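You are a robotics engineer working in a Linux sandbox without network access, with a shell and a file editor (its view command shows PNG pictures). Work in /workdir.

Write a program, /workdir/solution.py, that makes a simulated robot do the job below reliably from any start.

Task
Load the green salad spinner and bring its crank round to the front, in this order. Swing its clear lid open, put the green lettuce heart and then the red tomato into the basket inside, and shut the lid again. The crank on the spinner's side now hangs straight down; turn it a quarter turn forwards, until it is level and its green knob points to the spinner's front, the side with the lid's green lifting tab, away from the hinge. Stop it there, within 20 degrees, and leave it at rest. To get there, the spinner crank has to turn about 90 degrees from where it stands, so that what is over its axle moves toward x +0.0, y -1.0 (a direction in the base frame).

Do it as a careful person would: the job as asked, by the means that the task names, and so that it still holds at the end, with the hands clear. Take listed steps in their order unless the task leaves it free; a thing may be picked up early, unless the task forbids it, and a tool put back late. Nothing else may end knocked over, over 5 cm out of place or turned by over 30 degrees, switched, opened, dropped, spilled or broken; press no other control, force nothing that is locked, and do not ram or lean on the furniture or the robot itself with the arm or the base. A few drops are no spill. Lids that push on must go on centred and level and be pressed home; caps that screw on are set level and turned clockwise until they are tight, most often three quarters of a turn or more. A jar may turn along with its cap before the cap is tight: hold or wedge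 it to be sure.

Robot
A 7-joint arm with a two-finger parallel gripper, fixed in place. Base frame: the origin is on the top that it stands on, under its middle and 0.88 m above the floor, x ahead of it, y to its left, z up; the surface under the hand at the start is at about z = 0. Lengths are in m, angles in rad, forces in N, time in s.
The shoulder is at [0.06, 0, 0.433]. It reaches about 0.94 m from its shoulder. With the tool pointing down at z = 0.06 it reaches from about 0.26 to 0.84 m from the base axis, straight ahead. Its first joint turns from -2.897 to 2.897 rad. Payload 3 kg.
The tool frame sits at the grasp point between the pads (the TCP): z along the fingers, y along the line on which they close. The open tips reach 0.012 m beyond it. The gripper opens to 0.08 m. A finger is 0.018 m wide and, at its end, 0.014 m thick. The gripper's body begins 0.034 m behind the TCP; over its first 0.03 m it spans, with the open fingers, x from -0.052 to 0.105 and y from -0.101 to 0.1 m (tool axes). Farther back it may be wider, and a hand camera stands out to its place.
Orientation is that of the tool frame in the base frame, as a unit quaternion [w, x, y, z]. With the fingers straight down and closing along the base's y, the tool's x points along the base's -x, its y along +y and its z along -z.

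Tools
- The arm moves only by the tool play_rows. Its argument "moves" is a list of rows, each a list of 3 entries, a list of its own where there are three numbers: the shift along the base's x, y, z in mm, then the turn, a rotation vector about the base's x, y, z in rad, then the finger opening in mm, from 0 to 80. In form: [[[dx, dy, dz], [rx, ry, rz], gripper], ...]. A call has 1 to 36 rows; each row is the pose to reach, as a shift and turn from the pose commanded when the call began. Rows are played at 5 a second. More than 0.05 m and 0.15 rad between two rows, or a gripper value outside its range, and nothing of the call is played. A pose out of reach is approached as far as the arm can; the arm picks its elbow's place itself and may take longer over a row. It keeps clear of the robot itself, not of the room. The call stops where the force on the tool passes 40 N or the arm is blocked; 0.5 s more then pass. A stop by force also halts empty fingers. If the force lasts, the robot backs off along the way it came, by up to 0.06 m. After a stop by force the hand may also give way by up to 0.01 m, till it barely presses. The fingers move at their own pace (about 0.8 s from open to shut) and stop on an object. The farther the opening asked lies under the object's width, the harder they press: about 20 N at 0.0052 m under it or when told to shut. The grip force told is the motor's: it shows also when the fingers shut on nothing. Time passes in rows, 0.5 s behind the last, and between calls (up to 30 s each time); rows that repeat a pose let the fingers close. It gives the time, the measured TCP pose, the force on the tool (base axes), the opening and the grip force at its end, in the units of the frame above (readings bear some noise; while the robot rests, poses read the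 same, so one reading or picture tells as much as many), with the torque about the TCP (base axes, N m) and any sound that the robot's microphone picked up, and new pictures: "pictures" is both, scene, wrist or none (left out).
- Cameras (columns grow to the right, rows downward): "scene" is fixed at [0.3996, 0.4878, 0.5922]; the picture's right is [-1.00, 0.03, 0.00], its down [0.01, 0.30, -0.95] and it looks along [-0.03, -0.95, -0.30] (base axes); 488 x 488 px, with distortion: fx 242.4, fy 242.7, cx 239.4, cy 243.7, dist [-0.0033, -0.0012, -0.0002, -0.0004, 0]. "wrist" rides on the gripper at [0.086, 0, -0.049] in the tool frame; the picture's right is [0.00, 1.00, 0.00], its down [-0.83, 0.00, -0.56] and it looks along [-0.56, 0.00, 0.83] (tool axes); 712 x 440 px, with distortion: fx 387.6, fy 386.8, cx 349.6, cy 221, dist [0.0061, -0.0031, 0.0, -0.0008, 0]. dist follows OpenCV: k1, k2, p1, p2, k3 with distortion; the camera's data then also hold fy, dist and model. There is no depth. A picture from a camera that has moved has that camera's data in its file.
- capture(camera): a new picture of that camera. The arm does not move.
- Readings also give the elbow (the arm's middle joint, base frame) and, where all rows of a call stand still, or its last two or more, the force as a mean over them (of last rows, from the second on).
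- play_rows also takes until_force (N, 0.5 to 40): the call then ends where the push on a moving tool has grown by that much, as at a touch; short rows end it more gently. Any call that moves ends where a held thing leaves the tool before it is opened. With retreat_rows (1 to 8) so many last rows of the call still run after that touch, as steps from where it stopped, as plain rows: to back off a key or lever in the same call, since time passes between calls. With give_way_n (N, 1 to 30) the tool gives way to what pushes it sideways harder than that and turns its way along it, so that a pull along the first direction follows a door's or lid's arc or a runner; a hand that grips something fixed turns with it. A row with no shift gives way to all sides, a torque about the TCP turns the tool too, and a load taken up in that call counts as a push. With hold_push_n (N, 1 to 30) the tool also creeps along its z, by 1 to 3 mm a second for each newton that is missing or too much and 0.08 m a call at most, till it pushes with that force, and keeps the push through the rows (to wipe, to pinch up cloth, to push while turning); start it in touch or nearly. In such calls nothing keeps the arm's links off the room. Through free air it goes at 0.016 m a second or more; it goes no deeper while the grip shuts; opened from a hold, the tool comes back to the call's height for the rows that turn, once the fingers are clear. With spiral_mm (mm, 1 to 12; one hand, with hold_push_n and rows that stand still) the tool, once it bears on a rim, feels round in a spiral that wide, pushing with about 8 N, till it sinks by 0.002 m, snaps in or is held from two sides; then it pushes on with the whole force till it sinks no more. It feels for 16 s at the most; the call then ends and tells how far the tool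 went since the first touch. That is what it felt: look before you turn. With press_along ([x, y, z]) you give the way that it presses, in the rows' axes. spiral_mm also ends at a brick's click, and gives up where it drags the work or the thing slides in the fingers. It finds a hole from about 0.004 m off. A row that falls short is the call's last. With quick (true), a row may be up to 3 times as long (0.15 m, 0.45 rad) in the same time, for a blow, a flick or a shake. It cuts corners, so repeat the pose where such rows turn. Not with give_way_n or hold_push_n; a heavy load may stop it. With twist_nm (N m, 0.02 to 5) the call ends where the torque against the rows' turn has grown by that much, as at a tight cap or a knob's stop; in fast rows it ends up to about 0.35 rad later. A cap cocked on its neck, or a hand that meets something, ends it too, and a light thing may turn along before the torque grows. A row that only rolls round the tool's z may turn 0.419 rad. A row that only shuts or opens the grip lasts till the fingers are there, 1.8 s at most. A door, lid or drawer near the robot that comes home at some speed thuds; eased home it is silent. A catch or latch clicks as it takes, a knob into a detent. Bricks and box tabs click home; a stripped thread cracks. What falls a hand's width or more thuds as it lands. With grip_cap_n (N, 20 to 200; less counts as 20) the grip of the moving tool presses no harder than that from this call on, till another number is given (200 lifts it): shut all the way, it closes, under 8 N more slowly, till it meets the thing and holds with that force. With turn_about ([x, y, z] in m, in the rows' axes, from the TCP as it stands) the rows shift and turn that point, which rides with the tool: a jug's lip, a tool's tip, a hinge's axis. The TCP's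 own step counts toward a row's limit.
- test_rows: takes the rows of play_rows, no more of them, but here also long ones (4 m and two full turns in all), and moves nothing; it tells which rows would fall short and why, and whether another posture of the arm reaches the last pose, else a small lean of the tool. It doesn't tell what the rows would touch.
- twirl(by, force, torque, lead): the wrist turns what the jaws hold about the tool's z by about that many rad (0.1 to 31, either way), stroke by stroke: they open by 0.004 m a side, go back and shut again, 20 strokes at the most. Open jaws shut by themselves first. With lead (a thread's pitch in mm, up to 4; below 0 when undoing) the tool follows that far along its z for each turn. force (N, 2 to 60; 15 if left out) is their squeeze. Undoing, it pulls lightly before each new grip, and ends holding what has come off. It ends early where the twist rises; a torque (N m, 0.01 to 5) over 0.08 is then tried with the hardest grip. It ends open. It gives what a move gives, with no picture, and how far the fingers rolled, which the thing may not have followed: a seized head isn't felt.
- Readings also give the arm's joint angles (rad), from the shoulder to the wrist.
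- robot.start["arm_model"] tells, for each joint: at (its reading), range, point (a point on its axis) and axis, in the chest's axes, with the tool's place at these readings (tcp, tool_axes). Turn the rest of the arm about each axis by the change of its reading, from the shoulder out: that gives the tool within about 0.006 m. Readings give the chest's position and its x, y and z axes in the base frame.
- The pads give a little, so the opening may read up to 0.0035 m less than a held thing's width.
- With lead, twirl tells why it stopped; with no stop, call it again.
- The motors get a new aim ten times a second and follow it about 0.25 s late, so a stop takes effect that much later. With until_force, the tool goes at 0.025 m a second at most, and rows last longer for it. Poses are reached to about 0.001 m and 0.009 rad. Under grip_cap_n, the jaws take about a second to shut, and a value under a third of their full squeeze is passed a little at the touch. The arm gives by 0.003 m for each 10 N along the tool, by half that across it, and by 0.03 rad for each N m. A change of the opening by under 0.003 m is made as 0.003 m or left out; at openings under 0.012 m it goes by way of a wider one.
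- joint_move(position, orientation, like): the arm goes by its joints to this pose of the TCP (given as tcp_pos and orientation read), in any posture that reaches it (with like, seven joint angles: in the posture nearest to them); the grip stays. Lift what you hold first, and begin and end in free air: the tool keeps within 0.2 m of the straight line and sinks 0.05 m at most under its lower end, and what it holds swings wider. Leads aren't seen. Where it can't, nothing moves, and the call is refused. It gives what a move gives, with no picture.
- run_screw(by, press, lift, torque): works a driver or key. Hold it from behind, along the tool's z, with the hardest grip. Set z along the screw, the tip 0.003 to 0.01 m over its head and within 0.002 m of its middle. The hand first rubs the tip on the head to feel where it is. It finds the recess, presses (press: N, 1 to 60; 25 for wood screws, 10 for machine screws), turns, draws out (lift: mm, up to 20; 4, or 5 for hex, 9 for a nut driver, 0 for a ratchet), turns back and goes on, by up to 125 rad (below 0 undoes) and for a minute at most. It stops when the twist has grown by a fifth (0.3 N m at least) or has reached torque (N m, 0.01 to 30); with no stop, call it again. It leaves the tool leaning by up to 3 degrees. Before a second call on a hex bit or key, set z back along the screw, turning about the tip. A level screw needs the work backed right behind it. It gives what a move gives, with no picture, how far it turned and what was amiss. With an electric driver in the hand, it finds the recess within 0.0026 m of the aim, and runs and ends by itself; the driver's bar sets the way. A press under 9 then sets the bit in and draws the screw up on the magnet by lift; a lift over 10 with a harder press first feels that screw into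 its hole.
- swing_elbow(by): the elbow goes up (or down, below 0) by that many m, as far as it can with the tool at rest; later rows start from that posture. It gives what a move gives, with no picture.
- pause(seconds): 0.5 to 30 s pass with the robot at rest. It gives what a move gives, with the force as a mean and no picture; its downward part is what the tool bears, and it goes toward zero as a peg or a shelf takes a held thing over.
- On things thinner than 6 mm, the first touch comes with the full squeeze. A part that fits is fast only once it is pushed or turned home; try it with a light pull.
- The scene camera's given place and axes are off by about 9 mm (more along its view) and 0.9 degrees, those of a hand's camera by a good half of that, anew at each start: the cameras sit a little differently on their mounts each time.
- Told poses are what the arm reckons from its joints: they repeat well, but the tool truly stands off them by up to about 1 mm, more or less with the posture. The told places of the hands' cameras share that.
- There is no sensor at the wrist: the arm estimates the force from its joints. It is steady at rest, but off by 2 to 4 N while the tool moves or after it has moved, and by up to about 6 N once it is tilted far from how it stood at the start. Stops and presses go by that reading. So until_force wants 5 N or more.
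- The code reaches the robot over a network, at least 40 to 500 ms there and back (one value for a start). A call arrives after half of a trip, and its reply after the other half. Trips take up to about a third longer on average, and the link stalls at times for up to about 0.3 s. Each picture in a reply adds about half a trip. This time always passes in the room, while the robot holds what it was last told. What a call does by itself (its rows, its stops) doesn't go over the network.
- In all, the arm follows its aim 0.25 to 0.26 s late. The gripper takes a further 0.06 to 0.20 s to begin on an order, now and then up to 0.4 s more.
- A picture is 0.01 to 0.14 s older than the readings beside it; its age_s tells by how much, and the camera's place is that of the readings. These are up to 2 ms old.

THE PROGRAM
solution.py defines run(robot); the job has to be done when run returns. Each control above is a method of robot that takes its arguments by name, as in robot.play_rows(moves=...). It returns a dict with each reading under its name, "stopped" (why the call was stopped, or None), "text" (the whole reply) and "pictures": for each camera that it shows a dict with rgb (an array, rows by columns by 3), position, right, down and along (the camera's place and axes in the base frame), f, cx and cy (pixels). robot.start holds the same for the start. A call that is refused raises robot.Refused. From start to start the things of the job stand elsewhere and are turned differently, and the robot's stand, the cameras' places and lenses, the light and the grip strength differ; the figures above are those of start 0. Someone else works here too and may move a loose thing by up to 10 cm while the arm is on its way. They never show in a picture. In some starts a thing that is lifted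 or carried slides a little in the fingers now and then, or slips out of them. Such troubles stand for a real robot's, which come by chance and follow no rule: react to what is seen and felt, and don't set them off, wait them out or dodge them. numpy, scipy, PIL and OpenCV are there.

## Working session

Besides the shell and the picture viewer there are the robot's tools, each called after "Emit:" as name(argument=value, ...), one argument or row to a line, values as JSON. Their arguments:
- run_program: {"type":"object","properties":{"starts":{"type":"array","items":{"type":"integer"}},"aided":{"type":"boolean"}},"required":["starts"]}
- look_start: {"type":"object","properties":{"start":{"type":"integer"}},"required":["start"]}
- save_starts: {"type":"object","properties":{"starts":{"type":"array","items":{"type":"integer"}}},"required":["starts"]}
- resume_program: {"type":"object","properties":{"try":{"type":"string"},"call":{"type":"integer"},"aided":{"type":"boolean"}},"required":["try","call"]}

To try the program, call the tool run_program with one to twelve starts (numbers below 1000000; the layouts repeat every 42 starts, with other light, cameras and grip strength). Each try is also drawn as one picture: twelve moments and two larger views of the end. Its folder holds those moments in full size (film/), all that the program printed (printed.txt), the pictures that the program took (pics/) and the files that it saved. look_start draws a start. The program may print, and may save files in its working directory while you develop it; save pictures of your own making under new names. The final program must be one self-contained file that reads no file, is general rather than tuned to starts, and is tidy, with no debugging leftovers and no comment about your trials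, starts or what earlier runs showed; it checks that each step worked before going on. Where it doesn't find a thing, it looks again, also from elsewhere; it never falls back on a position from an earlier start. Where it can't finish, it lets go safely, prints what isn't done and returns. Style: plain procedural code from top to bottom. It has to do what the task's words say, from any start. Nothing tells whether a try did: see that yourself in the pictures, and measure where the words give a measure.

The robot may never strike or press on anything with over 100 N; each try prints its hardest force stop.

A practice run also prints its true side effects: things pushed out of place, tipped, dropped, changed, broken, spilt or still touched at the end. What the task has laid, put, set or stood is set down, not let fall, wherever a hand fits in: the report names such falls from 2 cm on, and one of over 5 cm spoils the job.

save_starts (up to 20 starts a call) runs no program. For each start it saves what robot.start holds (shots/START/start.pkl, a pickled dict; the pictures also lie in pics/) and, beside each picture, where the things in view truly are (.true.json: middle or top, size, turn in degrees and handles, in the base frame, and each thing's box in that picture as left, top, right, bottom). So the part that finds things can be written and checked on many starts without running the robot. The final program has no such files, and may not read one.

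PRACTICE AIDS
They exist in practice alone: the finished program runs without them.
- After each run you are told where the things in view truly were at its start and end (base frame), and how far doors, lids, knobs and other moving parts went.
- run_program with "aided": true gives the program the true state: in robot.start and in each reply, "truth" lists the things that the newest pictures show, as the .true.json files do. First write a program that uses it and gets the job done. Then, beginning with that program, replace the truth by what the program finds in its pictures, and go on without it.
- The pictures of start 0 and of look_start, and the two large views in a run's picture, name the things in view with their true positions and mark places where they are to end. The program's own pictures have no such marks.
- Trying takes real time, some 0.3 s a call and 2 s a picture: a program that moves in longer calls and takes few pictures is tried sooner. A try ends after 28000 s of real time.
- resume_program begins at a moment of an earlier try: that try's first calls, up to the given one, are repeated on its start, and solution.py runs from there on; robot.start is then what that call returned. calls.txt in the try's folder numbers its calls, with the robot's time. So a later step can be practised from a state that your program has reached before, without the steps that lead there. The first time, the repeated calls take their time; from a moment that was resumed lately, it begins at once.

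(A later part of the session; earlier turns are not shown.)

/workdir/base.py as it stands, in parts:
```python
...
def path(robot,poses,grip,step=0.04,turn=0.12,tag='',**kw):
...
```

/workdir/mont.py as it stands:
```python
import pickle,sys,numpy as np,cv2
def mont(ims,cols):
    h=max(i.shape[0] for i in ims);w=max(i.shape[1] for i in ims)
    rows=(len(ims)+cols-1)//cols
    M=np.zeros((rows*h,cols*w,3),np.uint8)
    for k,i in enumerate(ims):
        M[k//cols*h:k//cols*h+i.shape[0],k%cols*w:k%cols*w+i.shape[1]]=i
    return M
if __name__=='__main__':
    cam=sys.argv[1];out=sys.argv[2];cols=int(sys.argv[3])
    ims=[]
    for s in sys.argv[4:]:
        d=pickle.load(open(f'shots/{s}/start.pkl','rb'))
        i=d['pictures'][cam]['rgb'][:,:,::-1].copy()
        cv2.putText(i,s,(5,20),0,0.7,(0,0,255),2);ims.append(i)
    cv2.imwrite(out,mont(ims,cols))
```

```bash
cd /workdir; sed -n 10,24p /tmp/mock/10/log.txt | cut -c1-120; grep -n "passed its limit\|REFUSED\|blocked" runs/016_start10/log.txt runs/016_start1/log.txt| cut -c1-250; cat > /tmp/a.py <<'E'
import sys;sys.path.insert(0,'/workdir')
import cv2,glob,pickle
from mont import mont
fs=[sorted(glob.glob('/workdir/runs/016_start%d/shot_*lettuce.pkl'%s))[k] for s in(1,17,10) for k in(0,2)]
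cv2.imwrite('/workdir/my/m.png',mont([pickle.load(open(f,'rb'))['pic']['rgb'][:,:,::-1] for f in fs],2))
E
python3 /tmp/a.py
```

```text
view True
#13 joint t 13.8 p [0.361, -0.1864, 0.3293] q [0.06, -0.38, -0.5, 2.68, -0.53, 1.06, -1.03] F [0, 0, 0] gap 0.08 0 dlike
#14 joint t 15.6 p [0.3407, -0.1967, 0.3147] q [0.39, -0.71, -0.97, 2.79, -0.92, 1.08, -1.86] F [0, 0, 0] gap 0.08 0 dli
#15 joint t 17.4 p [0.343, -0.12, 0.236] q [0.72, -1.05, -1.44, 2.9, -1.31, 1.09, -2.69] F [0, 0, 0] gap 0.08 0 dlike 0.
LID [ 0.48   -0.12    1.5708] -0.0
#17 play_ t 18.2 p [0.343, -0.12, 0.236] q [0.72, -1.05, -1.44, 2.9, -1.31, 1.09, -2.69] F [0, 0, 0] gap 0.08 0   
#18 play_ t 21.8 p [0.343, -0.12, 0.166] q [0.92, -0.99, -1.77, 2.85, -1.57, 0.96, -2.58] F [0, 0, 0] gap 0.08 0   
#19 play_ t 22.8 p [0.343, -0.12, 0.166] q [0.92, -0.99, -1.77, 2.85, -1.57, 0.96, -2.58] F [0, 0, 0] gap 0.06 9   
#20 play_ t 29.8 p [0.3842, -0.12, 0.306] q [0.81, -1.07, -1.24, 2.76, -1.09, 1.22, -2.71] F [0, 0, 0] gap 0.06 9   
#21 play_ t 30.8 p [0.3842, -0.12, 0.306] q [0.81, -1.07, -1.24, 2.76, -1.09, 1.22, -2.71] F [0, 0, 0] gap 0.08 0   
#22 play_ t 32.0 p [0.3842, -0.12, 0.376] q [0.78, -1.13, -1.04, 2.69, -0.92, 1.38, -2.75] F [0, 0, 0] gap 0.08 0   
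LID [ 0.48   -0.12    1.5708] 32.55201845275636
#24 joint t 33.8 p [0.4292, -0.2096, 0.4228] q [0.28, -0.87, -0.94, 2.82, -1.62, 0.54, -2.28] F [0, 0, 0] gap 0.08 0 dli
#25 joint t 35.6 p [0.3352, -0.12, 0.3563] q [-0.21, -0.62, -0.84, 2.95, -2.31, -0.29, -1.81] F [0, 0, 0] gap 0.08 0 dli
LID [ 0.48   -0.12    1.5708] 32.55201845275636
runs/016_start10/log.txt:13:#15 joint_move REFUSED it found no way there; nothing moved
runs/016_start10/log.txt:31:#32 play_ t 44.5 p [0.4492, -0.1281, 0.2024] q [-0.68, 0.19, 0.38, 2.49, -0.23, 0.78, 1.46] F [3.9, 1.7, 6.3] gap 0.0508 0.9  stopped in row 3: the force on the tool passed its limit at 69 N (the readings a {'stops so far'
runs/016_start10/log.txt:52:#51 play_ t 74.0 p [0.5336, -0.1313, 0.204] q [-0.61, 0.26, 0.32, 2.62, 0.04, -0.05, 1.26] F [-0.7, 0.3, 7.9] gap 0.0532 7.0  stopped in row 6: the force on the tool passed its limit at 75 N (the readings a {'stops so far'
runs/016_start10/log.txt:55:#54 play_ t 78.0 p [0.5352, -0.1314, 0.2052] q [-0.56, 0.26, 0.28, 2.61, 0.05, -0.03, 1.26] F [-0.9, 0.5, 7.7] gap 0.0644 0.0  stopped in row 3: the force on the tool passed its limit at 40 N (the readings a {'stops so far
runs/016_start1/log.txt:56:#56 play_ t 96.1 p [0.1405, -0.1838, 0.0369] q [-0.66, 0.65, -0.22, 2.7, -0.34, 0.55, -0.09] F [3.9, 0.7, 3.2] gap 0.0799 0.0  stopped in row 11: the force on the tool passed its limit at 40 N (the readings  {'stops so far'
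runs/016_start1/log.txt:76:#74 play_ t 119.2 p [0.1426, -0.1843, 0.038] q [-0.65, 0.65, -0.22, 2.69, -0.33, 0.55, -0.09] F [3.1, 0.4, 2.2] gap 0.0799 0.0  stopped in row 11: the force on the tool passed its limit at 40 N (the readings  {'stops so far
runs/016_start1/log.txt:86:#83 play_ t 130.8 p [0.1414, -0.1837, 0.0376] q [-0.65, 0.65, -0.22, 2.69, -0.33, 0.55, -0.09] F [2.5, 1.5, 4.4] gap 0.0799 0.0  stopped in row 11: the force on the tool passed its limit at 40 N (the readings  {'stops so fa
runs/016_start1/log.txt:96:#92 play_ t 142.2 p [0.1447, -0.1857, 0.0398] q [-0.66, 0.64, -0.21, 2.68, -0.33, 0.58, -0.09] F [2.6, 1.3, 2.5] gap 0.0799 0.0  stopped in row 10: the force on the tool passed its limit at 40 N (the readings  {'stops so fa
runs/016_start1/log.txt:121:#113 play_ t 169.4 p [0.1419, -0.1837, 0.0375] q [-0.64, 0.65, -0.22, 2.69, -0.32, 0.56, -0.1] F [2.5, 3.4, 0.9] gap 0.0799 0.0  stopped in row 11: the force on the tool passed its limit at 48 N (the readings  {'stops so f
```

View /workdir/my/m.png

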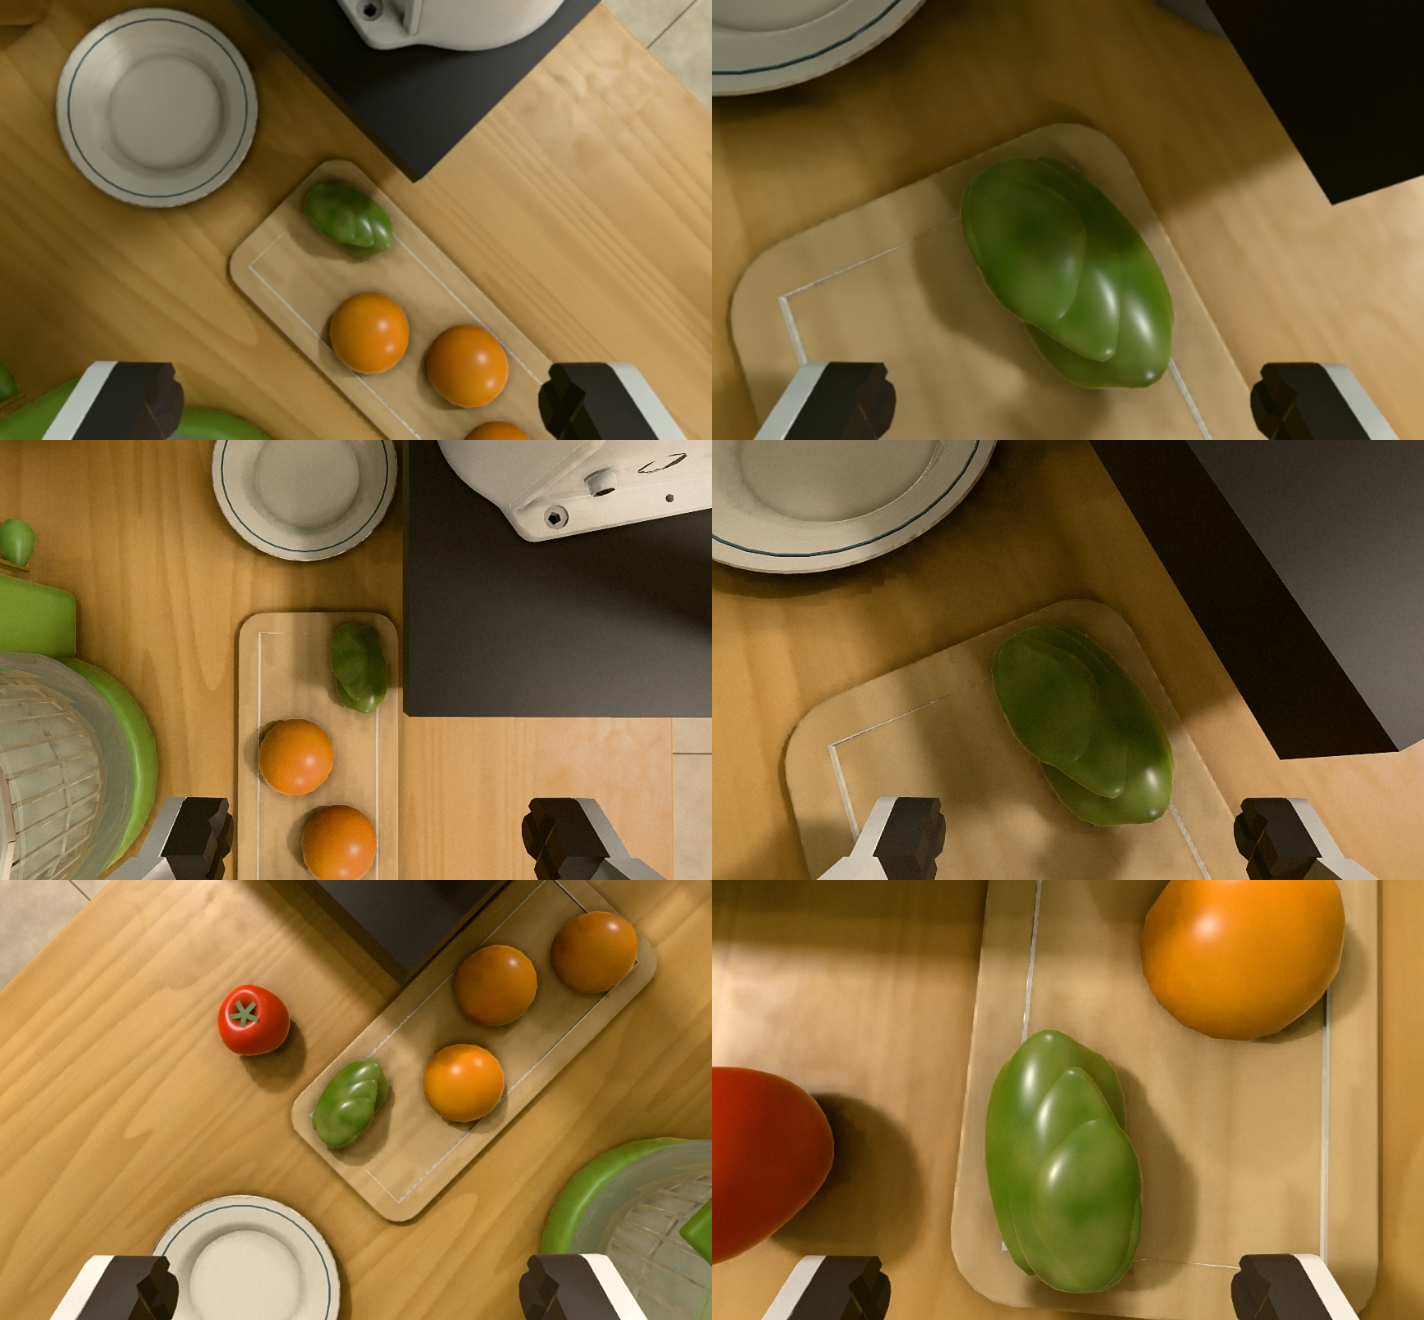

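```bash
cd /workdir && ls && wc -l src/*.py *.py
```

```text
base.py
basketopt.py
calib.py
dbg.py
dev.py
exp1.py
exp2.py
exp3.py
exp4.py
kin.py
lidsearch.py
mock.py
mont.py
my
offl.py
pics
runs
shots
solution.py
src
src_old
start0
tab.py
  263 src/10_model.py
  126 src/20_motion.py
  156 src/40_steps.py
   36 base.py
   33 basketopt.py
   33 calib.py
   35 dbg.py
   47 dev.py
   23 exp1.py
   15 exp2.py
   48 exp3.py
    8 exp4.py
   22 kin.py
   25 lidsearch.py
   42 mock.py
   16 mont.py
    7 offl.py
  628 solution.py
   14 tab.py
 1577 total
```

```bash
cd /workdir && cat src/10_model.py
```

```text
"""Open the salad spinner, load the lettuce heart and the tomato, shut it, turn its crank to the front.

Spinner frame: the origin is on the counter under the middle of the lid, its y points to the lifting
tab, its z up, and the crank is on its -x side. A pose is a pair (position, rotation matrix).
"""
import itertools

import cv2
import numpy as np
from scipy.optimize import least_squares
from scipy.spatial.transform import Rotation

UP = np.array([0.0, 0.0, 1.0])
ACROSS = np.array([1.0, 0.0, 0.0])

# The spinner's own measures, in its frame.
HINGE = np.array([0.0, -0.125, 0.165])
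LID_RADIUS = 0.12
TAB_GRIP = np.array([0.0, 0.137, 0.166])
TAB_WIDTH = 0.06
AXLE = np.array([-0.216, 0.0, 0.074])
CRANK_RADIUS = 0.042
KNOB_WIDTH = 0.024
BASKET_FLOOR = 0.049

# Room that the arm keeps out of, as (lower corner, upper corner).
TAB = [((-0.03, 0.11, 0.16), (0.03, 0.146, 0.17))]
GEARBOX = [((-0.17, -0.035, 0), (-0.1, 0.035, 0.097)), ((-0.187, -0.007, 0.02), (-0.17, 0.007, 0.081))]
KITCHEN = [                                          # round the spinner as it is first found
    ((-2, -2, -1), (2, 2, 0)),                       # counter
    ((-2, -1, 0), (2, -0.2, 2)),                     # wall
    ((-2, -0.2, 0.645), (2, 0.025, 2)),              # shelves
    ((-2, -0.2, 0), (-0.34, 0.04, 0.1)),             # appliances beside the crank
    ((-2, -0.2, 0), (-0.347, 0.02, 0.195)),
    ((0.19, -0.2, 0), (2, 0.125, 0.24)),             # appliances on the other side
    ((0.23, -0.2, 0), (2, 0.05, 0.58)),
    ((0.245, 0.16, 0), (0.5, 0.33, 0.11)),           # glassware
]
ROBOT_STAND = [
    ((-0.195, -0.133, 0.075), (0.156, 0.222, 0.102)),  # plate
    ((-0.1, -0.1, 0), (0.12, 0.12, 0.1)),              # pedestal
    ((-0.1, -0.095, 0.1), (0.11, 0.095, 0.19)),        # foot
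    ((-0.215, 0.115, 0.1), (-0.125, 0.205, 2)),        # post
]
LOOSE_THINGS_TOP = 0.11


# ---------------------------------------------------------------- geometry

def unit(v):
    v = np.asarray(v, float)
    return v / np.linalg.norm(v, axis=-1, keepdims=True)


def turn(axis, angle):
    """Rotation matrix of an angle about an axis."""
    return Rotation.from_rotvec(np.multiply.outer(angle, unit(axis))).as_matrix()


def turn_between(a, b):
    """Rotation vector that takes orientation a to orientation b."""
    return Rotation.from_matrix(b @ np.swapaxes(a, -1, -2)).as_rotvec()


def hand_down(heading, pitch=0.0, roll=0.0):
    """Fingers down with the camera toward a heading; pitch raises the camera, roll one end of the hand."""
    down = np.diag([1.0, -1.0, -1.0])
    return turn(UP, heading) @ down @ turn((0, 1, 0), pitch) @ turn((1, 0, 0), roll)


def subdivide(poses, step, angle):
    """Poses after the first, along straight legs, at most a step and an angle apart."""
    fine = []
    for (p0, r0), (p1, r1) in zip(poses, poses[1:]):
        w = turn_between(r0, r1)
        n = max(1, int(np.ceil(max(np.linalg.norm(p1 - p0) / step, np.linalg.norm(w) / angle))))
        fine += [(p0 + (p1 - p0) * s, Rotation.from_rotvec(w * s).as_matrix() @ r0)
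                 for s in np.arange(1, n + 1) / n]
    return fine


def spinner_frame(place):
    """Origin and axes of the spinner for its place (x, y, yaw)."""
    return np.array([place[0], place[1], 0.0]), turn(UP, place[2])


def from_spinner(place, points):
    origin, axes = spinner_frame(place)
    return np.asarray(points, float) @ axes.T + origin


def to_spinner(place, points):
    origin, axes = spinner_frame(place)
    return (np.asarray(points, float) - origin) @ axes


def spinner_pose(place, point, rotation):
    return from_spinner(place, point), turn(UP, place[2]) @ rotation


def on_lid(points, angle):
    """Where points of the shut lid are when it is open by an angle."""
    return (np.asarray(points, float) - HINGE) @ turn(ACROSS, angle).T + HINGE


def knob_at(angle):
    """Middle of the knob with the crank turned forwards by an angle from hanging down."""
    return AXLE + CRANK_RADIUS * np.array([0.0, np.sin(angle), -np.cos(angle)])


def lattice(*axes):
    return np.array(list(itertools.product(*axes)), float)


# ---------------------------------------------------------------- arm and clearance

def hand_balls(opening, held=0.0):
    """Balls (x, y, z, radius) that cover the gripper in the tool frame, and a held thing."""
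    along = np.linspace(-0.093, 0.093, 11)
    half = opening / 2
    balls = [lattice((-0.011, 0.011), along, (-0.042, -0.06), (0.008,)),
             lattice((-0.013, 0.013), along[1:-1:2], (-0.08, -0.1), (0.014,)),
             lattice((-0.01, 0.01), along[[0, -1]], (-0.08, -0.102), (0.009,)),
             lattice((-0.046, -0.034), (-0.011, 0.011), (-0.048, -0.072), (0.006,)),
             [(0.089, 0, -0.054, 0.018), (0.055, 0, -0.074, 0.01), (0, 0, -0.135, 0.048)],
             lattice((-0.022, 0.022), (-0.07,), (-0.13,), (0.022,)),
             lattice((0,), (-half - 0.007, half + 0.007), (0.004, -0.008), (0.009,)),
             lattice((0,), (-half - 0.016, half + 0.016), (-0.024,), (0.012,))]
    if held:
        balls.append([(0, 0, 0.01, held)])
    return np.vstack(balls)


def forward(arm, joints):
    """TCP, tool axes, joint points and joint axes for rows of joint angles."""
    rotation = np.tile(np.eye(3), (len(joints), 1, 1))
    shift = np.zeros((len(joints), 3))
    points, axes = [], []
    for i in range(7):
        points.append(rotation @ arm["point"][i] + shift)
        axes.append(rotation @ arm["axis"][i])
        rotation = rotation @ turn(arm["axis"][i], joints[:, i] - arm["at"][i])
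        shift = points[-1] - rotation @ arm["point"][i]
    return rotation @ arm["tcp"] + shift, rotation @ arm["tool"], np.stack(points, 1), np.stack(axes, 1)


def settle(arm, joints, pose, rounds):
    """Least joint changes toward a pose, as the arm itself makes them; also the error that is left."""
    for _ in range(rounds + 1):
        tcp, tool, points, axes = forward(arm, joints)
        error = np.hstack([pose[0] - tcp, 0.3 * turn_between(tool, pose[1])])
        settled = joints
        jacobian = np.concatenate([np.cross(axes, tcp[:, None] - points), 0.3 * axes], 2)
        normal = np.swapaxes(jacobian, 1, 2) @ jacobian + 1e-4 * np.eye(6)
        step = (jacobian @ np.linalg.solve(normal, error[..., None]))[..., 0]
        step *= 0.4 / np.maximum(0.4, np.abs(step).max(1, keepdims=True))
        joints = np.clip(joints + step, arm["range"][:, 0], arm["range"][:, 1])
    return settled, np.linalg.norm(error, axis=1)


def box_distance(points, boxes):
    nearest = np.full(points.shape[:-1], np.inf)
    for low, high in boxes:
        outside = np.maximum(np.subtract(low, points), points - high)
        distance = np.linalg.norm(np.maximum(outside, 0), axis=-1) + np.minimum(outside.max(-1), 0)
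        nearest = np.minimum(nearest, distance)
    return nearest


def post_distance(points, middle, radius, top):
    radial = np.linalg.norm(points[..., :2] - middle[:2], axis=-1) - radius
    above = points[..., 2] - top
    return np.hypot(np.maximum(radial, 0), np.maximum(above, 0)) + np.minimum(np.maximum(radial, above), 0)


def room_distance(job, points):
    """Distance from points to the furniture, the robot's stand and the spinner, its lid where that is given."""
    local = to_spinner(job["place"], points)
    distances = [box_distance(points, ROBOT_STAND), box_distance(to_spinner(job["kitchen"], points), KITCHEN),
                 box_distance(local, GEARBOX), post_distance(local, np.zeros(3), LID_RADIUS, 0.169)]
    if job["lid"] is not None:
        shut = on_lid(local, -job["lid"])
        disc = np.maximum(post_distance(shut, np.zeros(3), LID_RADIUS, 0.17), 0.16 - shut[..., 2])
        distances += [disc, box_distance(shut, TAB)]
    return np.min(distances, 0)


def hand_clearance(job, tcp, tool, balls, floor=0.0):
    """Least room round the gripper for rows of poses."""
    points = tcp[:, None] + balls[:, :3] @ np.swapaxes(tool, 1, 2)
    column = post_distance(points, job["arm"]["point"][0], 0.075, 0.5)
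    return (np.min([room_distance(job, points), column, points[..., 2] - floor], 0) - balls[:, 3]).min(1)


def arm_clearance(job, joints):
    """Least room round the links from the upper arm to the wrist, for rows of joint angles."""
    tcp, _, p, a = forward(job["arm"], joints)
    shoulder, elbow, wrist = p[:, 1], p[:, 3], p[:, 5]
    upper = [(shoulder + 0.18 * a[:, 2], 0.07), (shoulder + 0.28 * a[:, 2], 0.07),
             (elbow + 0.055 * a[:, 3], 0.065), (elbow - 0.055 * a[:, 3], 0.065),
             (wrist - 0.34 * a[:, 4], 0.068), (wrist - 0.26 * a[:, 4], 0.065)]
    lower = [(wrist - 0.18 * a[:, 4] - 0.045 * a[:, 5], 0.055), (wrist - 0.1 * a[:, 4] - 0.075 * a[:, 5], 0.045),
             (wrist - 0.075 * a[:, 5], 0.058), (wrist, 0.06),
             (tcp - 0.18 * a[:, 6], 0.047), (tcp - 0.225 * a[:, 6], 0.052)]
    points = np.stack([ball[0] for ball in upper + lower], 1)
    radii = np.array([ball[1] for ball in upper + lower])
    room = np.minimum(room_distance(job, points), points[..., 2] - 0.05) - radii
    near = points[:, len(upper):]
    body = [post_distance(near, job["arm"]["point"][0], 0.06, 0.45)]
    body += [np.linalg.norm(near - (shoulder + s * a[:, 1])[:, None], axis=2) - 0.06 for s in (-0.06, 0.06)]
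    return np.minimum(room.min(1), (np.min(body, 0) - radii[len(upper):]).min(1))


def plan_posture(job, poses):
    """The posture at the first pose from which the arm best follows all the poses, and its cost."""
    arm = job["arm"]
    bearing = np.arctan2(*(poses[0][0] - arm["point"][0])[1::-1])
    seeds = [(bearing - swing, lean, swing, 2.5, flip, 0.8, roll) for swing, lean, flip, roll
             in lattice(np.linspace(-1.5, 1.5, 7), (-0.7, 0.4), (-2, 0, 2), (-2.6, -0.8, 1))]
    joints, error = settle(arm, np.vstack([seeds, job["joints"]]), poses[0], 30)
    first = joints = joints[error < 0.001]
    if not len(first):
        return None, np.inf
    track, fault = [joints], np.zeros(len(joints))
    for pose in subdivide(poses, 0.03, 0.1):
        joints, error = settle(arm, joints, pose, 3)
        fault += (error > 0.002) + (np.abs(joints - track[-1]).max(1) > 0.35)
        track.append(joints)
    track = np.array(track)
    room = arm_clearance(job, track.reshape(-1, 7)).reshape(len(track), -1).min(0)
    slack = np.minimum(track - arm["range"][:, 0], arm["range"][:, 1] - track).min((0, 2))
    cost = (40 * np.maximum(0.06 - room, 0) + 6 * np.maximum(0.3 - slack, 0)
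            + 0.3 * np.abs(track[..., 2]).max(0) + 0.1 * np.abs(track[..., 4]).max(0)
            + 0.1 * np.linalg.norm(first - job["joints"], axis=1))
    cost[(fault > 0) | (room < 0.012) | (slack < 0.04)] = np.inf
    return first[np.argmin(cost)], cost.min()


def best_plan(job, options, opening=0.08):
    """Of options (cost, poses, detail), the one that is best made: (posture, poses, detail), or None."""
    ranked = []
    for cost, poses, detail in options:
        room = hand_clearance(job, *map(np.array, zip(*poses)), hand_balls(opening)).min()
        if room > 0.003:
            ranked.append((cost + 60 * max(0.015 - room, 0), poses, detail))
    best, lowest = None, np.inf
    for cost, poses, detail in sorted(ranked, key=lambda option: option[0]):
        if cost + 0.5 >= lowest:
            break
        posture, effort = plan_posture(job, poses)
        if cost + effort < lowest:
            best, lowest = (posture, poses, detail), cost + effort
    return best


def read_arm(start):
    """The arm's model in the base frame."""
    model = start["arm_model"]
    origin, axes = np.array(start["chest position"]), np.array(start["chest axes"])
    return {"at": np.array(model["at"]), "range": np.array(model["range"]),
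            "point": np.array(model["point"]) @ axes + origin, "axis": unit(np.array(model["axis"]) @ axes),
            "tcp": np.array(model["tcp"]) @ axes + origin,
            "tool": Rotation.from_matrix((np.array(model["tool_axes"]) @ axes).T).as_matrix()}
```

```bash
cd /workdir && cat src/20_motion.py src/40_steps.py
```

```text
# ---------------------------------------------------------------- moving

def note(job, reply):
    """Keep the newest readings."""
    w, x, y, z = reply["orientation"]
    job["pose"] = (np.array(reply["tcp_pos"], float), Rotation.from_quat([x, y, z, w]).as_matrix())
    job["joints"] = np.array(reply["joint angles"], float)
    job["gap"] = reply["finger_gap"]
    job["reply"] = reply


def backed(pose, distance):
    """A pose drawn back along the fingers."""
    return pose[0] - distance * pose[1][:, 2], pose[1]


def raised(pose, height):
    return np.array([pose[0][0], pose[0][1], height]), pose[1]


def follow(job, poses, step=0.03, **options):
    """Take the tool through poses along straight legs. Tells whether it got to the last one."""
    fine = subdivide([job["aim"]] + list(poses), step, 0.1)
    for first in range(0, len(fine), 36):
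        part = fine[first:first + 36]
        rows = [[(1000 * (p - job["aim"][0])).tolist(), turn_between(job["aim"][1], r).tolist(),
                 1000 * job["opening"]] for p, r in part]
        reply = job["robot"].play_rows(moves=rows, **options)
        note(job, reply)
        if reply["stopped"] or np.linalg.norm(job["pose"][0] - part[-1][0]) > 0.008:
            job["aim"] = job["pose"]
            return False
        job["aim"] = part[-1]
    return True


def set_fingers(job, opening, **options):
    job["opening"] = opening
    follow(job, [job["aim"]] * 2, **options)


def leg_room(job, starts, ends, balls):
    """Room round the arm and the hand along straight legs in joint space, and the tool's way length."""
    share = np.linspace(0, 1, 24)[:, None]
    joints = (starts[:, None] + share * (ends - starts)[:, None]).reshape(-1, 7)
    tcp, tool, _, _ = forward(job["arm"], joints)
    room = np.minimum(hand_clearance(job, tcp, tool, balls, LOOSE_THINGS_TOP), arm_clearance(job, joints))
    length = np.linalg.norm(np.diff(tcp.reshape(-1, len(share), 3), axis=1), axis=2).sum(1)
    return room.reshape(-1, len(share)), length


def plan_route(job, goal, held):
    """Postures that lead to the goal in free air, or None."""
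    start = job["joints"]
    balls = hand_balls(job["gap"], held)
    balls = np.vstack([balls[:60:5] + (0, 0, 0, 0.006), balls[60:]])
    direct = leg_room(job, start[None], goal[None], balls)[0][0]
    wanted_out = np.minimum(direct[0] - 0.004 + np.linspace(0, 0.12, len(direct)), 0.035)
    wanted_in = np.minimum(direct[-1] - 0.004 + np.linspace(0.12, 0, len(direct)), 0.035)
    if np.all(direct >= np.minimum(wanted_out, wanted_in)):
        return [goal]
    low, high = job["arm"]["range"].T
    chance = np.random.default_rng(0)
    best, lowest = None, np.inf
    for spread in (0.1, 0.2, 0.3, 0.4, 0.5, 0.6, 0.7, 0.9, 1.2):
        vias = start + chance.uniform(0.1, 0.9, (150, 1)) * (goal - start) + chance.normal(0, spread, (150, 7))
        vias = np.clip(vias, low + 0.15, high - 0.15)
        room, way_out = leg_room(job, start[None], vias, balls)
        free = np.all(room >= wanted_out, 1)
        for via, way in zip(vias[free], way_out[free]):
            cost = np.linalg.norm(via - start) + np.linalg.norm(via - goal) + 3 * way
            if cost < lowest:
                room, way_in = leg_room(job, via[None], goal[None], balls)
                if np.all(room >= wanted_in) and cost + 3 * way_in[0] < lowest:
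                    best, lowest = [via, goal], cost + 3 * way_in[0]
        if best and spread >= 0.4:
            break
    return best


def travel(job, goal, pose, held=0.0):
    """Go by the joints to a posture, which puts the tool at the pose. Tells whether it got there."""
    if np.abs(goal - job["joints"]).max() < 0.03:
        return follow(job, [pose])
    route = plan_route(job, goal, held)
    if route is None:
        return False
    stops = []
    for a, b in zip([job["joints"]] + route, route):
        count = int(np.ceil(np.abs((b - a) * (1, 1, 1, 1, 0.8, 0.8, 0.4)).max() / 0.7 + 1e-6))
        stops += list(np.linspace(a, b, count + 1)[1:])
    tcp, tool, _, _ = forward(job["arm"], np.array(stops))
    tcp[-1], tool[-1] = pose
    for joints, position, rotation in zip(stops, tcp, tool):
        x, y, z, w = Rotation.from_matrix(rotation).as_quat()
        try:
            reply = job["robot"].joint_move(position=position.tolist(), orientation=[w, x, y, z],
                                            like=joints.tolist())
        except job["robot"].Refused:
            return False
        note(job, reply)
        job["aim"] = job["pose"] if reply["stopped"] else (position, rotation)
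        if reply["stopped"]:
            return False
    return True


def go_to_start(job, plan, held=0.0):
    """Go to the first pose of a plan. Tells whether there is a plan and the tool got there."""
    return plan is not None and travel(job, plan[0], plan[1][0], held)


def view_from(job, target, directions, distance, turned=False):
    """Bring the hand camera to look at a point, along an early one of some directions that the arm allows."""
    offset, axis = job["mount"]
    options = []
    for rank, direction in enumerate(map(unit, directions)):
        aimed = Rotation.align_vectors([direction], [axis])[0].as_matrix()
        for rotation in turn(direction, np.linspace(0, 2 * np.pi, 8, endpoint=False)) @ aimed:
            pose = (target - distance * direction - rotation @ offset, rotation)
            alike = rotation[:, 1] @ job["pose"][1][:, 1]
            cost = 2 * max(alike + 0.4, 0) if turned else 0.2 * (1 - alike)
            options.append((cost + 0.6 * rank + 1 + rotation[2, 2], [pose], None))
    return go_to_start(job, best_plan(job, options))


# ---------------------------------------------------------------- lid and crank

def work_handle(job, way_in, arc, way_out, width, force):
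    """Go in, grip a handle, take it along an arc, let go and draw back."""
    if follow(job, way_in) and follow(job, arc[:1], step=0.005, until_force=8):
        set_fingers(job, 0.0)
        if abs(job["gap"] - width) < 0.006:
            follow(job, arc[1:], step=0.005, until_force=force)
        set_fingers(job, min(width + 0.025, 0.08))
    follow(job, [(job["aim"][0] + way_out[0] - arc[-1][0], job["aim"][1])])


def lid_stroke(job, end, pitch):
    """Poses that take the tab by its two ends and swing the lid to an angle."""
    hand = hand_down(-np.pi / 2, pitch)
    arc = [spinner_pose(job["place"], on_lid(TAB_GRIP, a), hand) for a in np.linspace(job["lid"], end, 9)]
    return [backed(arc[0], 0.07)] + arc + [backed(arc[-1], 0.07)]


def swing_lid(job, goal, tolerance):
    """Swing the lid in short strokes, so that the tab hardly turns in the pads, and look after each."""
    for _ in range(9):
        left = goal - job["lid"]
        if abs(left) < tolerance:
            return True
        end = job["lid"] + left / np.ceil(abs(left) / np.radians(36))
        shutting = end < 0.001
        end -= 0.012 * shutting
        liked = np.radians(35) + 0.55 * max(end, job["lid"])
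        options = [(abs(pitch - liked), lid_stroke(job, end, pitch), pitch)
                   for pitch in np.radians(np.arange(0, 106, 15))]
        plan = best_plan(dict(job, lid=None), options)
        if not go_to_start(job, plan):
            return False
        measure_lid(job)
        poses = lid_stroke(job, end, plan[2])
        if np.linalg.norm(poses[0][0] - plan[1][0][0]) < 0.015:
            work_handle(job, poses[:1], poses[1:-1], poses[-1], TAB_WIDTH, 9 if shutting else 20)
            job["lid"] = max(end, 0)
            measure_lid(job)
    return False


def crank_stroke(job, end, hand, roll):
    """Poses that take the knob from above and turn with it to an angle."""
    arc = [spinner_pose(job["place"], knob_at(a) + 0.004 * UP, turn(ACROSS, roll + a - job["crank"]) @ hand)
           for a in np.linspace(job["crank"], end, 7)]
    return [raised(arc[0], 0.25), raised(arc[0], 0.14)] + arc + [raised(arc[-1], 0.25)]


def turn_crank(job):
    goal = np.pi / 2
    for _ in range(6):
        measure_crank(job)
        left = goal - job["crank"]
        if abs(left) < np.radians(7):
            return True
        end = job["crank"] + left / np.ceil(abs(left) / np.radians(55))
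        hands = [hand_down(np.pi, -tilt) for tilt in np.radians([12, 15, 18])]
        options = [(abs(shift), crank_stroke(job, end, hand, shift + (job["crank"] - end) / 2), None)
                   for hand in hands for shift in np.radians([-10, 0, 10])]
        plan = best_plan(job, options, KNOB_WIDTH + 0.025)
        if not go_to_start(job, plan):
            return False
        set_fingers(job, KNOB_WIDTH + 0.025)
        work_handle(job, plan[1][:2], plan[1][2:-1], plan[1][-1], KNOB_WIDTH, 20)
    return False


# ---------------------------------------------------------------- lettuce and tomato

def grasp_poses(item, heading, pitch):
    """Poses that go down to an item and lift it."""
    hand = hand_down(heading, pitch)
    grip = (np.append(item["middle"][:2], item["grip height"]), hand)
    near = backed(grip, 0.05)
    return [raised(near, 0.17), near, grip, raised(near, 0.22)]


def holding(job):
    return job["reply"]["finger_force"] > 2 and job["gap"] > 0.025


def squeeze(job, item, heading):
    """Close the fingers a little under the item's width: a full grip would bruise it."""
    skew = heading - item["heading"]
    set_fingers(job, np.hypot(item["length"] * np.sin(skew), item["width"] * np.cos(skew)) - 0.0085)
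    while job["reply"]["finger_force"] < 5.5 and job["opening"] > 0.026:
        set_fingers(job, job["opening"] - 0.0035)


def pick(job, item):
    for _ in range(5):
        if not find_item(job, item):
            return False
        options = [(cost, grasp_poses(item, heading, pitch), (heading, pitch))
                   for cost, heading, pitch in grasp_choices(item)]
        plan = best_plan(job, options)
        if not go_to_start(job, plan):
            continue
        measure_item(job, item)
        poses = grasp_poses(item, *plan[2])
        if np.linalg.norm(poses[2][0] - plan[1][2][0]) > 0.012:
            continue
        follow(job, poses[:2])
        measure_item(job, item)
        poses = grasp_poses(item, *plan[2])
        if np.linalg.norm(poses[2][0] - plan[1][2][0]) < 0.012:
            if follow(job, poses[1:3], step=0.005, until_force=8):
                squeeze(job, item, plan[2][0])
        follow(job, [poses[1], poses[3]], step=0.02)
        if holding(job):
            return True
        set_fingers(job, 0.08)
    return False


def grasp_choices(item):
    if item["name"] == "tomato":
        return [(abs(pitch), heading, pitch) for heading in np.radians(np.arange(0, 360, 30))
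                for pitch in np.radians([0, 20, 40])]
    return [(2 * abs(pitch - np.radians(40)) + 3 * abs(skew), item["heading"] + half + skew, pitch)
            for half in (0, np.pi) for skew in np.radians([-45, -30, -15, 0, 15, 30, 45]) for pitch in np.radians([0, 20, 30, 40, 45, 50])]


def basket_poses(job, heading, side):
    """The hand is wider than the basket: it goes in leaning, off the middle, with one end dipping inside."""
    hand = hand_down(heading, 0, -side * np.radians(20))
    spot = turn(UP, heading) @ (-0.008, -side * 0.035, 0)
    return [spinner_pose(job["place"], spot + height * UP, hand) for height in (0.26, 0.15, 0.095)]


def put_in(job, item):
    options = []
    for heading in np.radians(np.arange(0, 360, 30)):
        for side in (-1, 1):
            poses = basket_poses(job, heading, side)
            crowding = sum(max(0.075 - np.linalg.norm(poses[2][0][:2] - other[:2]), 0) for other in job["inside"])
            options.append((30 * crowding, poses, None))
    plan = best_plan(dict(job, place=job["place"]), [(c, p[:1], p) for c, p, _ in options])
    plan = (plan_posture(job, plan[2])[0], plan[2], None)
    if not go_to_start(job, plan, 0.05):
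        return False
    poses = plan[1]
    _shot(job, "above")
    if not holding(job):
        set_fingers(job, 0.08)
        return False
    follow(job, poses[1:2], step=0.02)
    follow(job, poses[2:], step=0.003, until_force=6)
    set_fingers(job, min(job["gap"] + 0.012, 0.08), pictures="wrist")
    follow(job, [raised(job["aim"], 0.15), poses[0]], step=0.01)
    set_fingers(job, 0.08)
    return True
```

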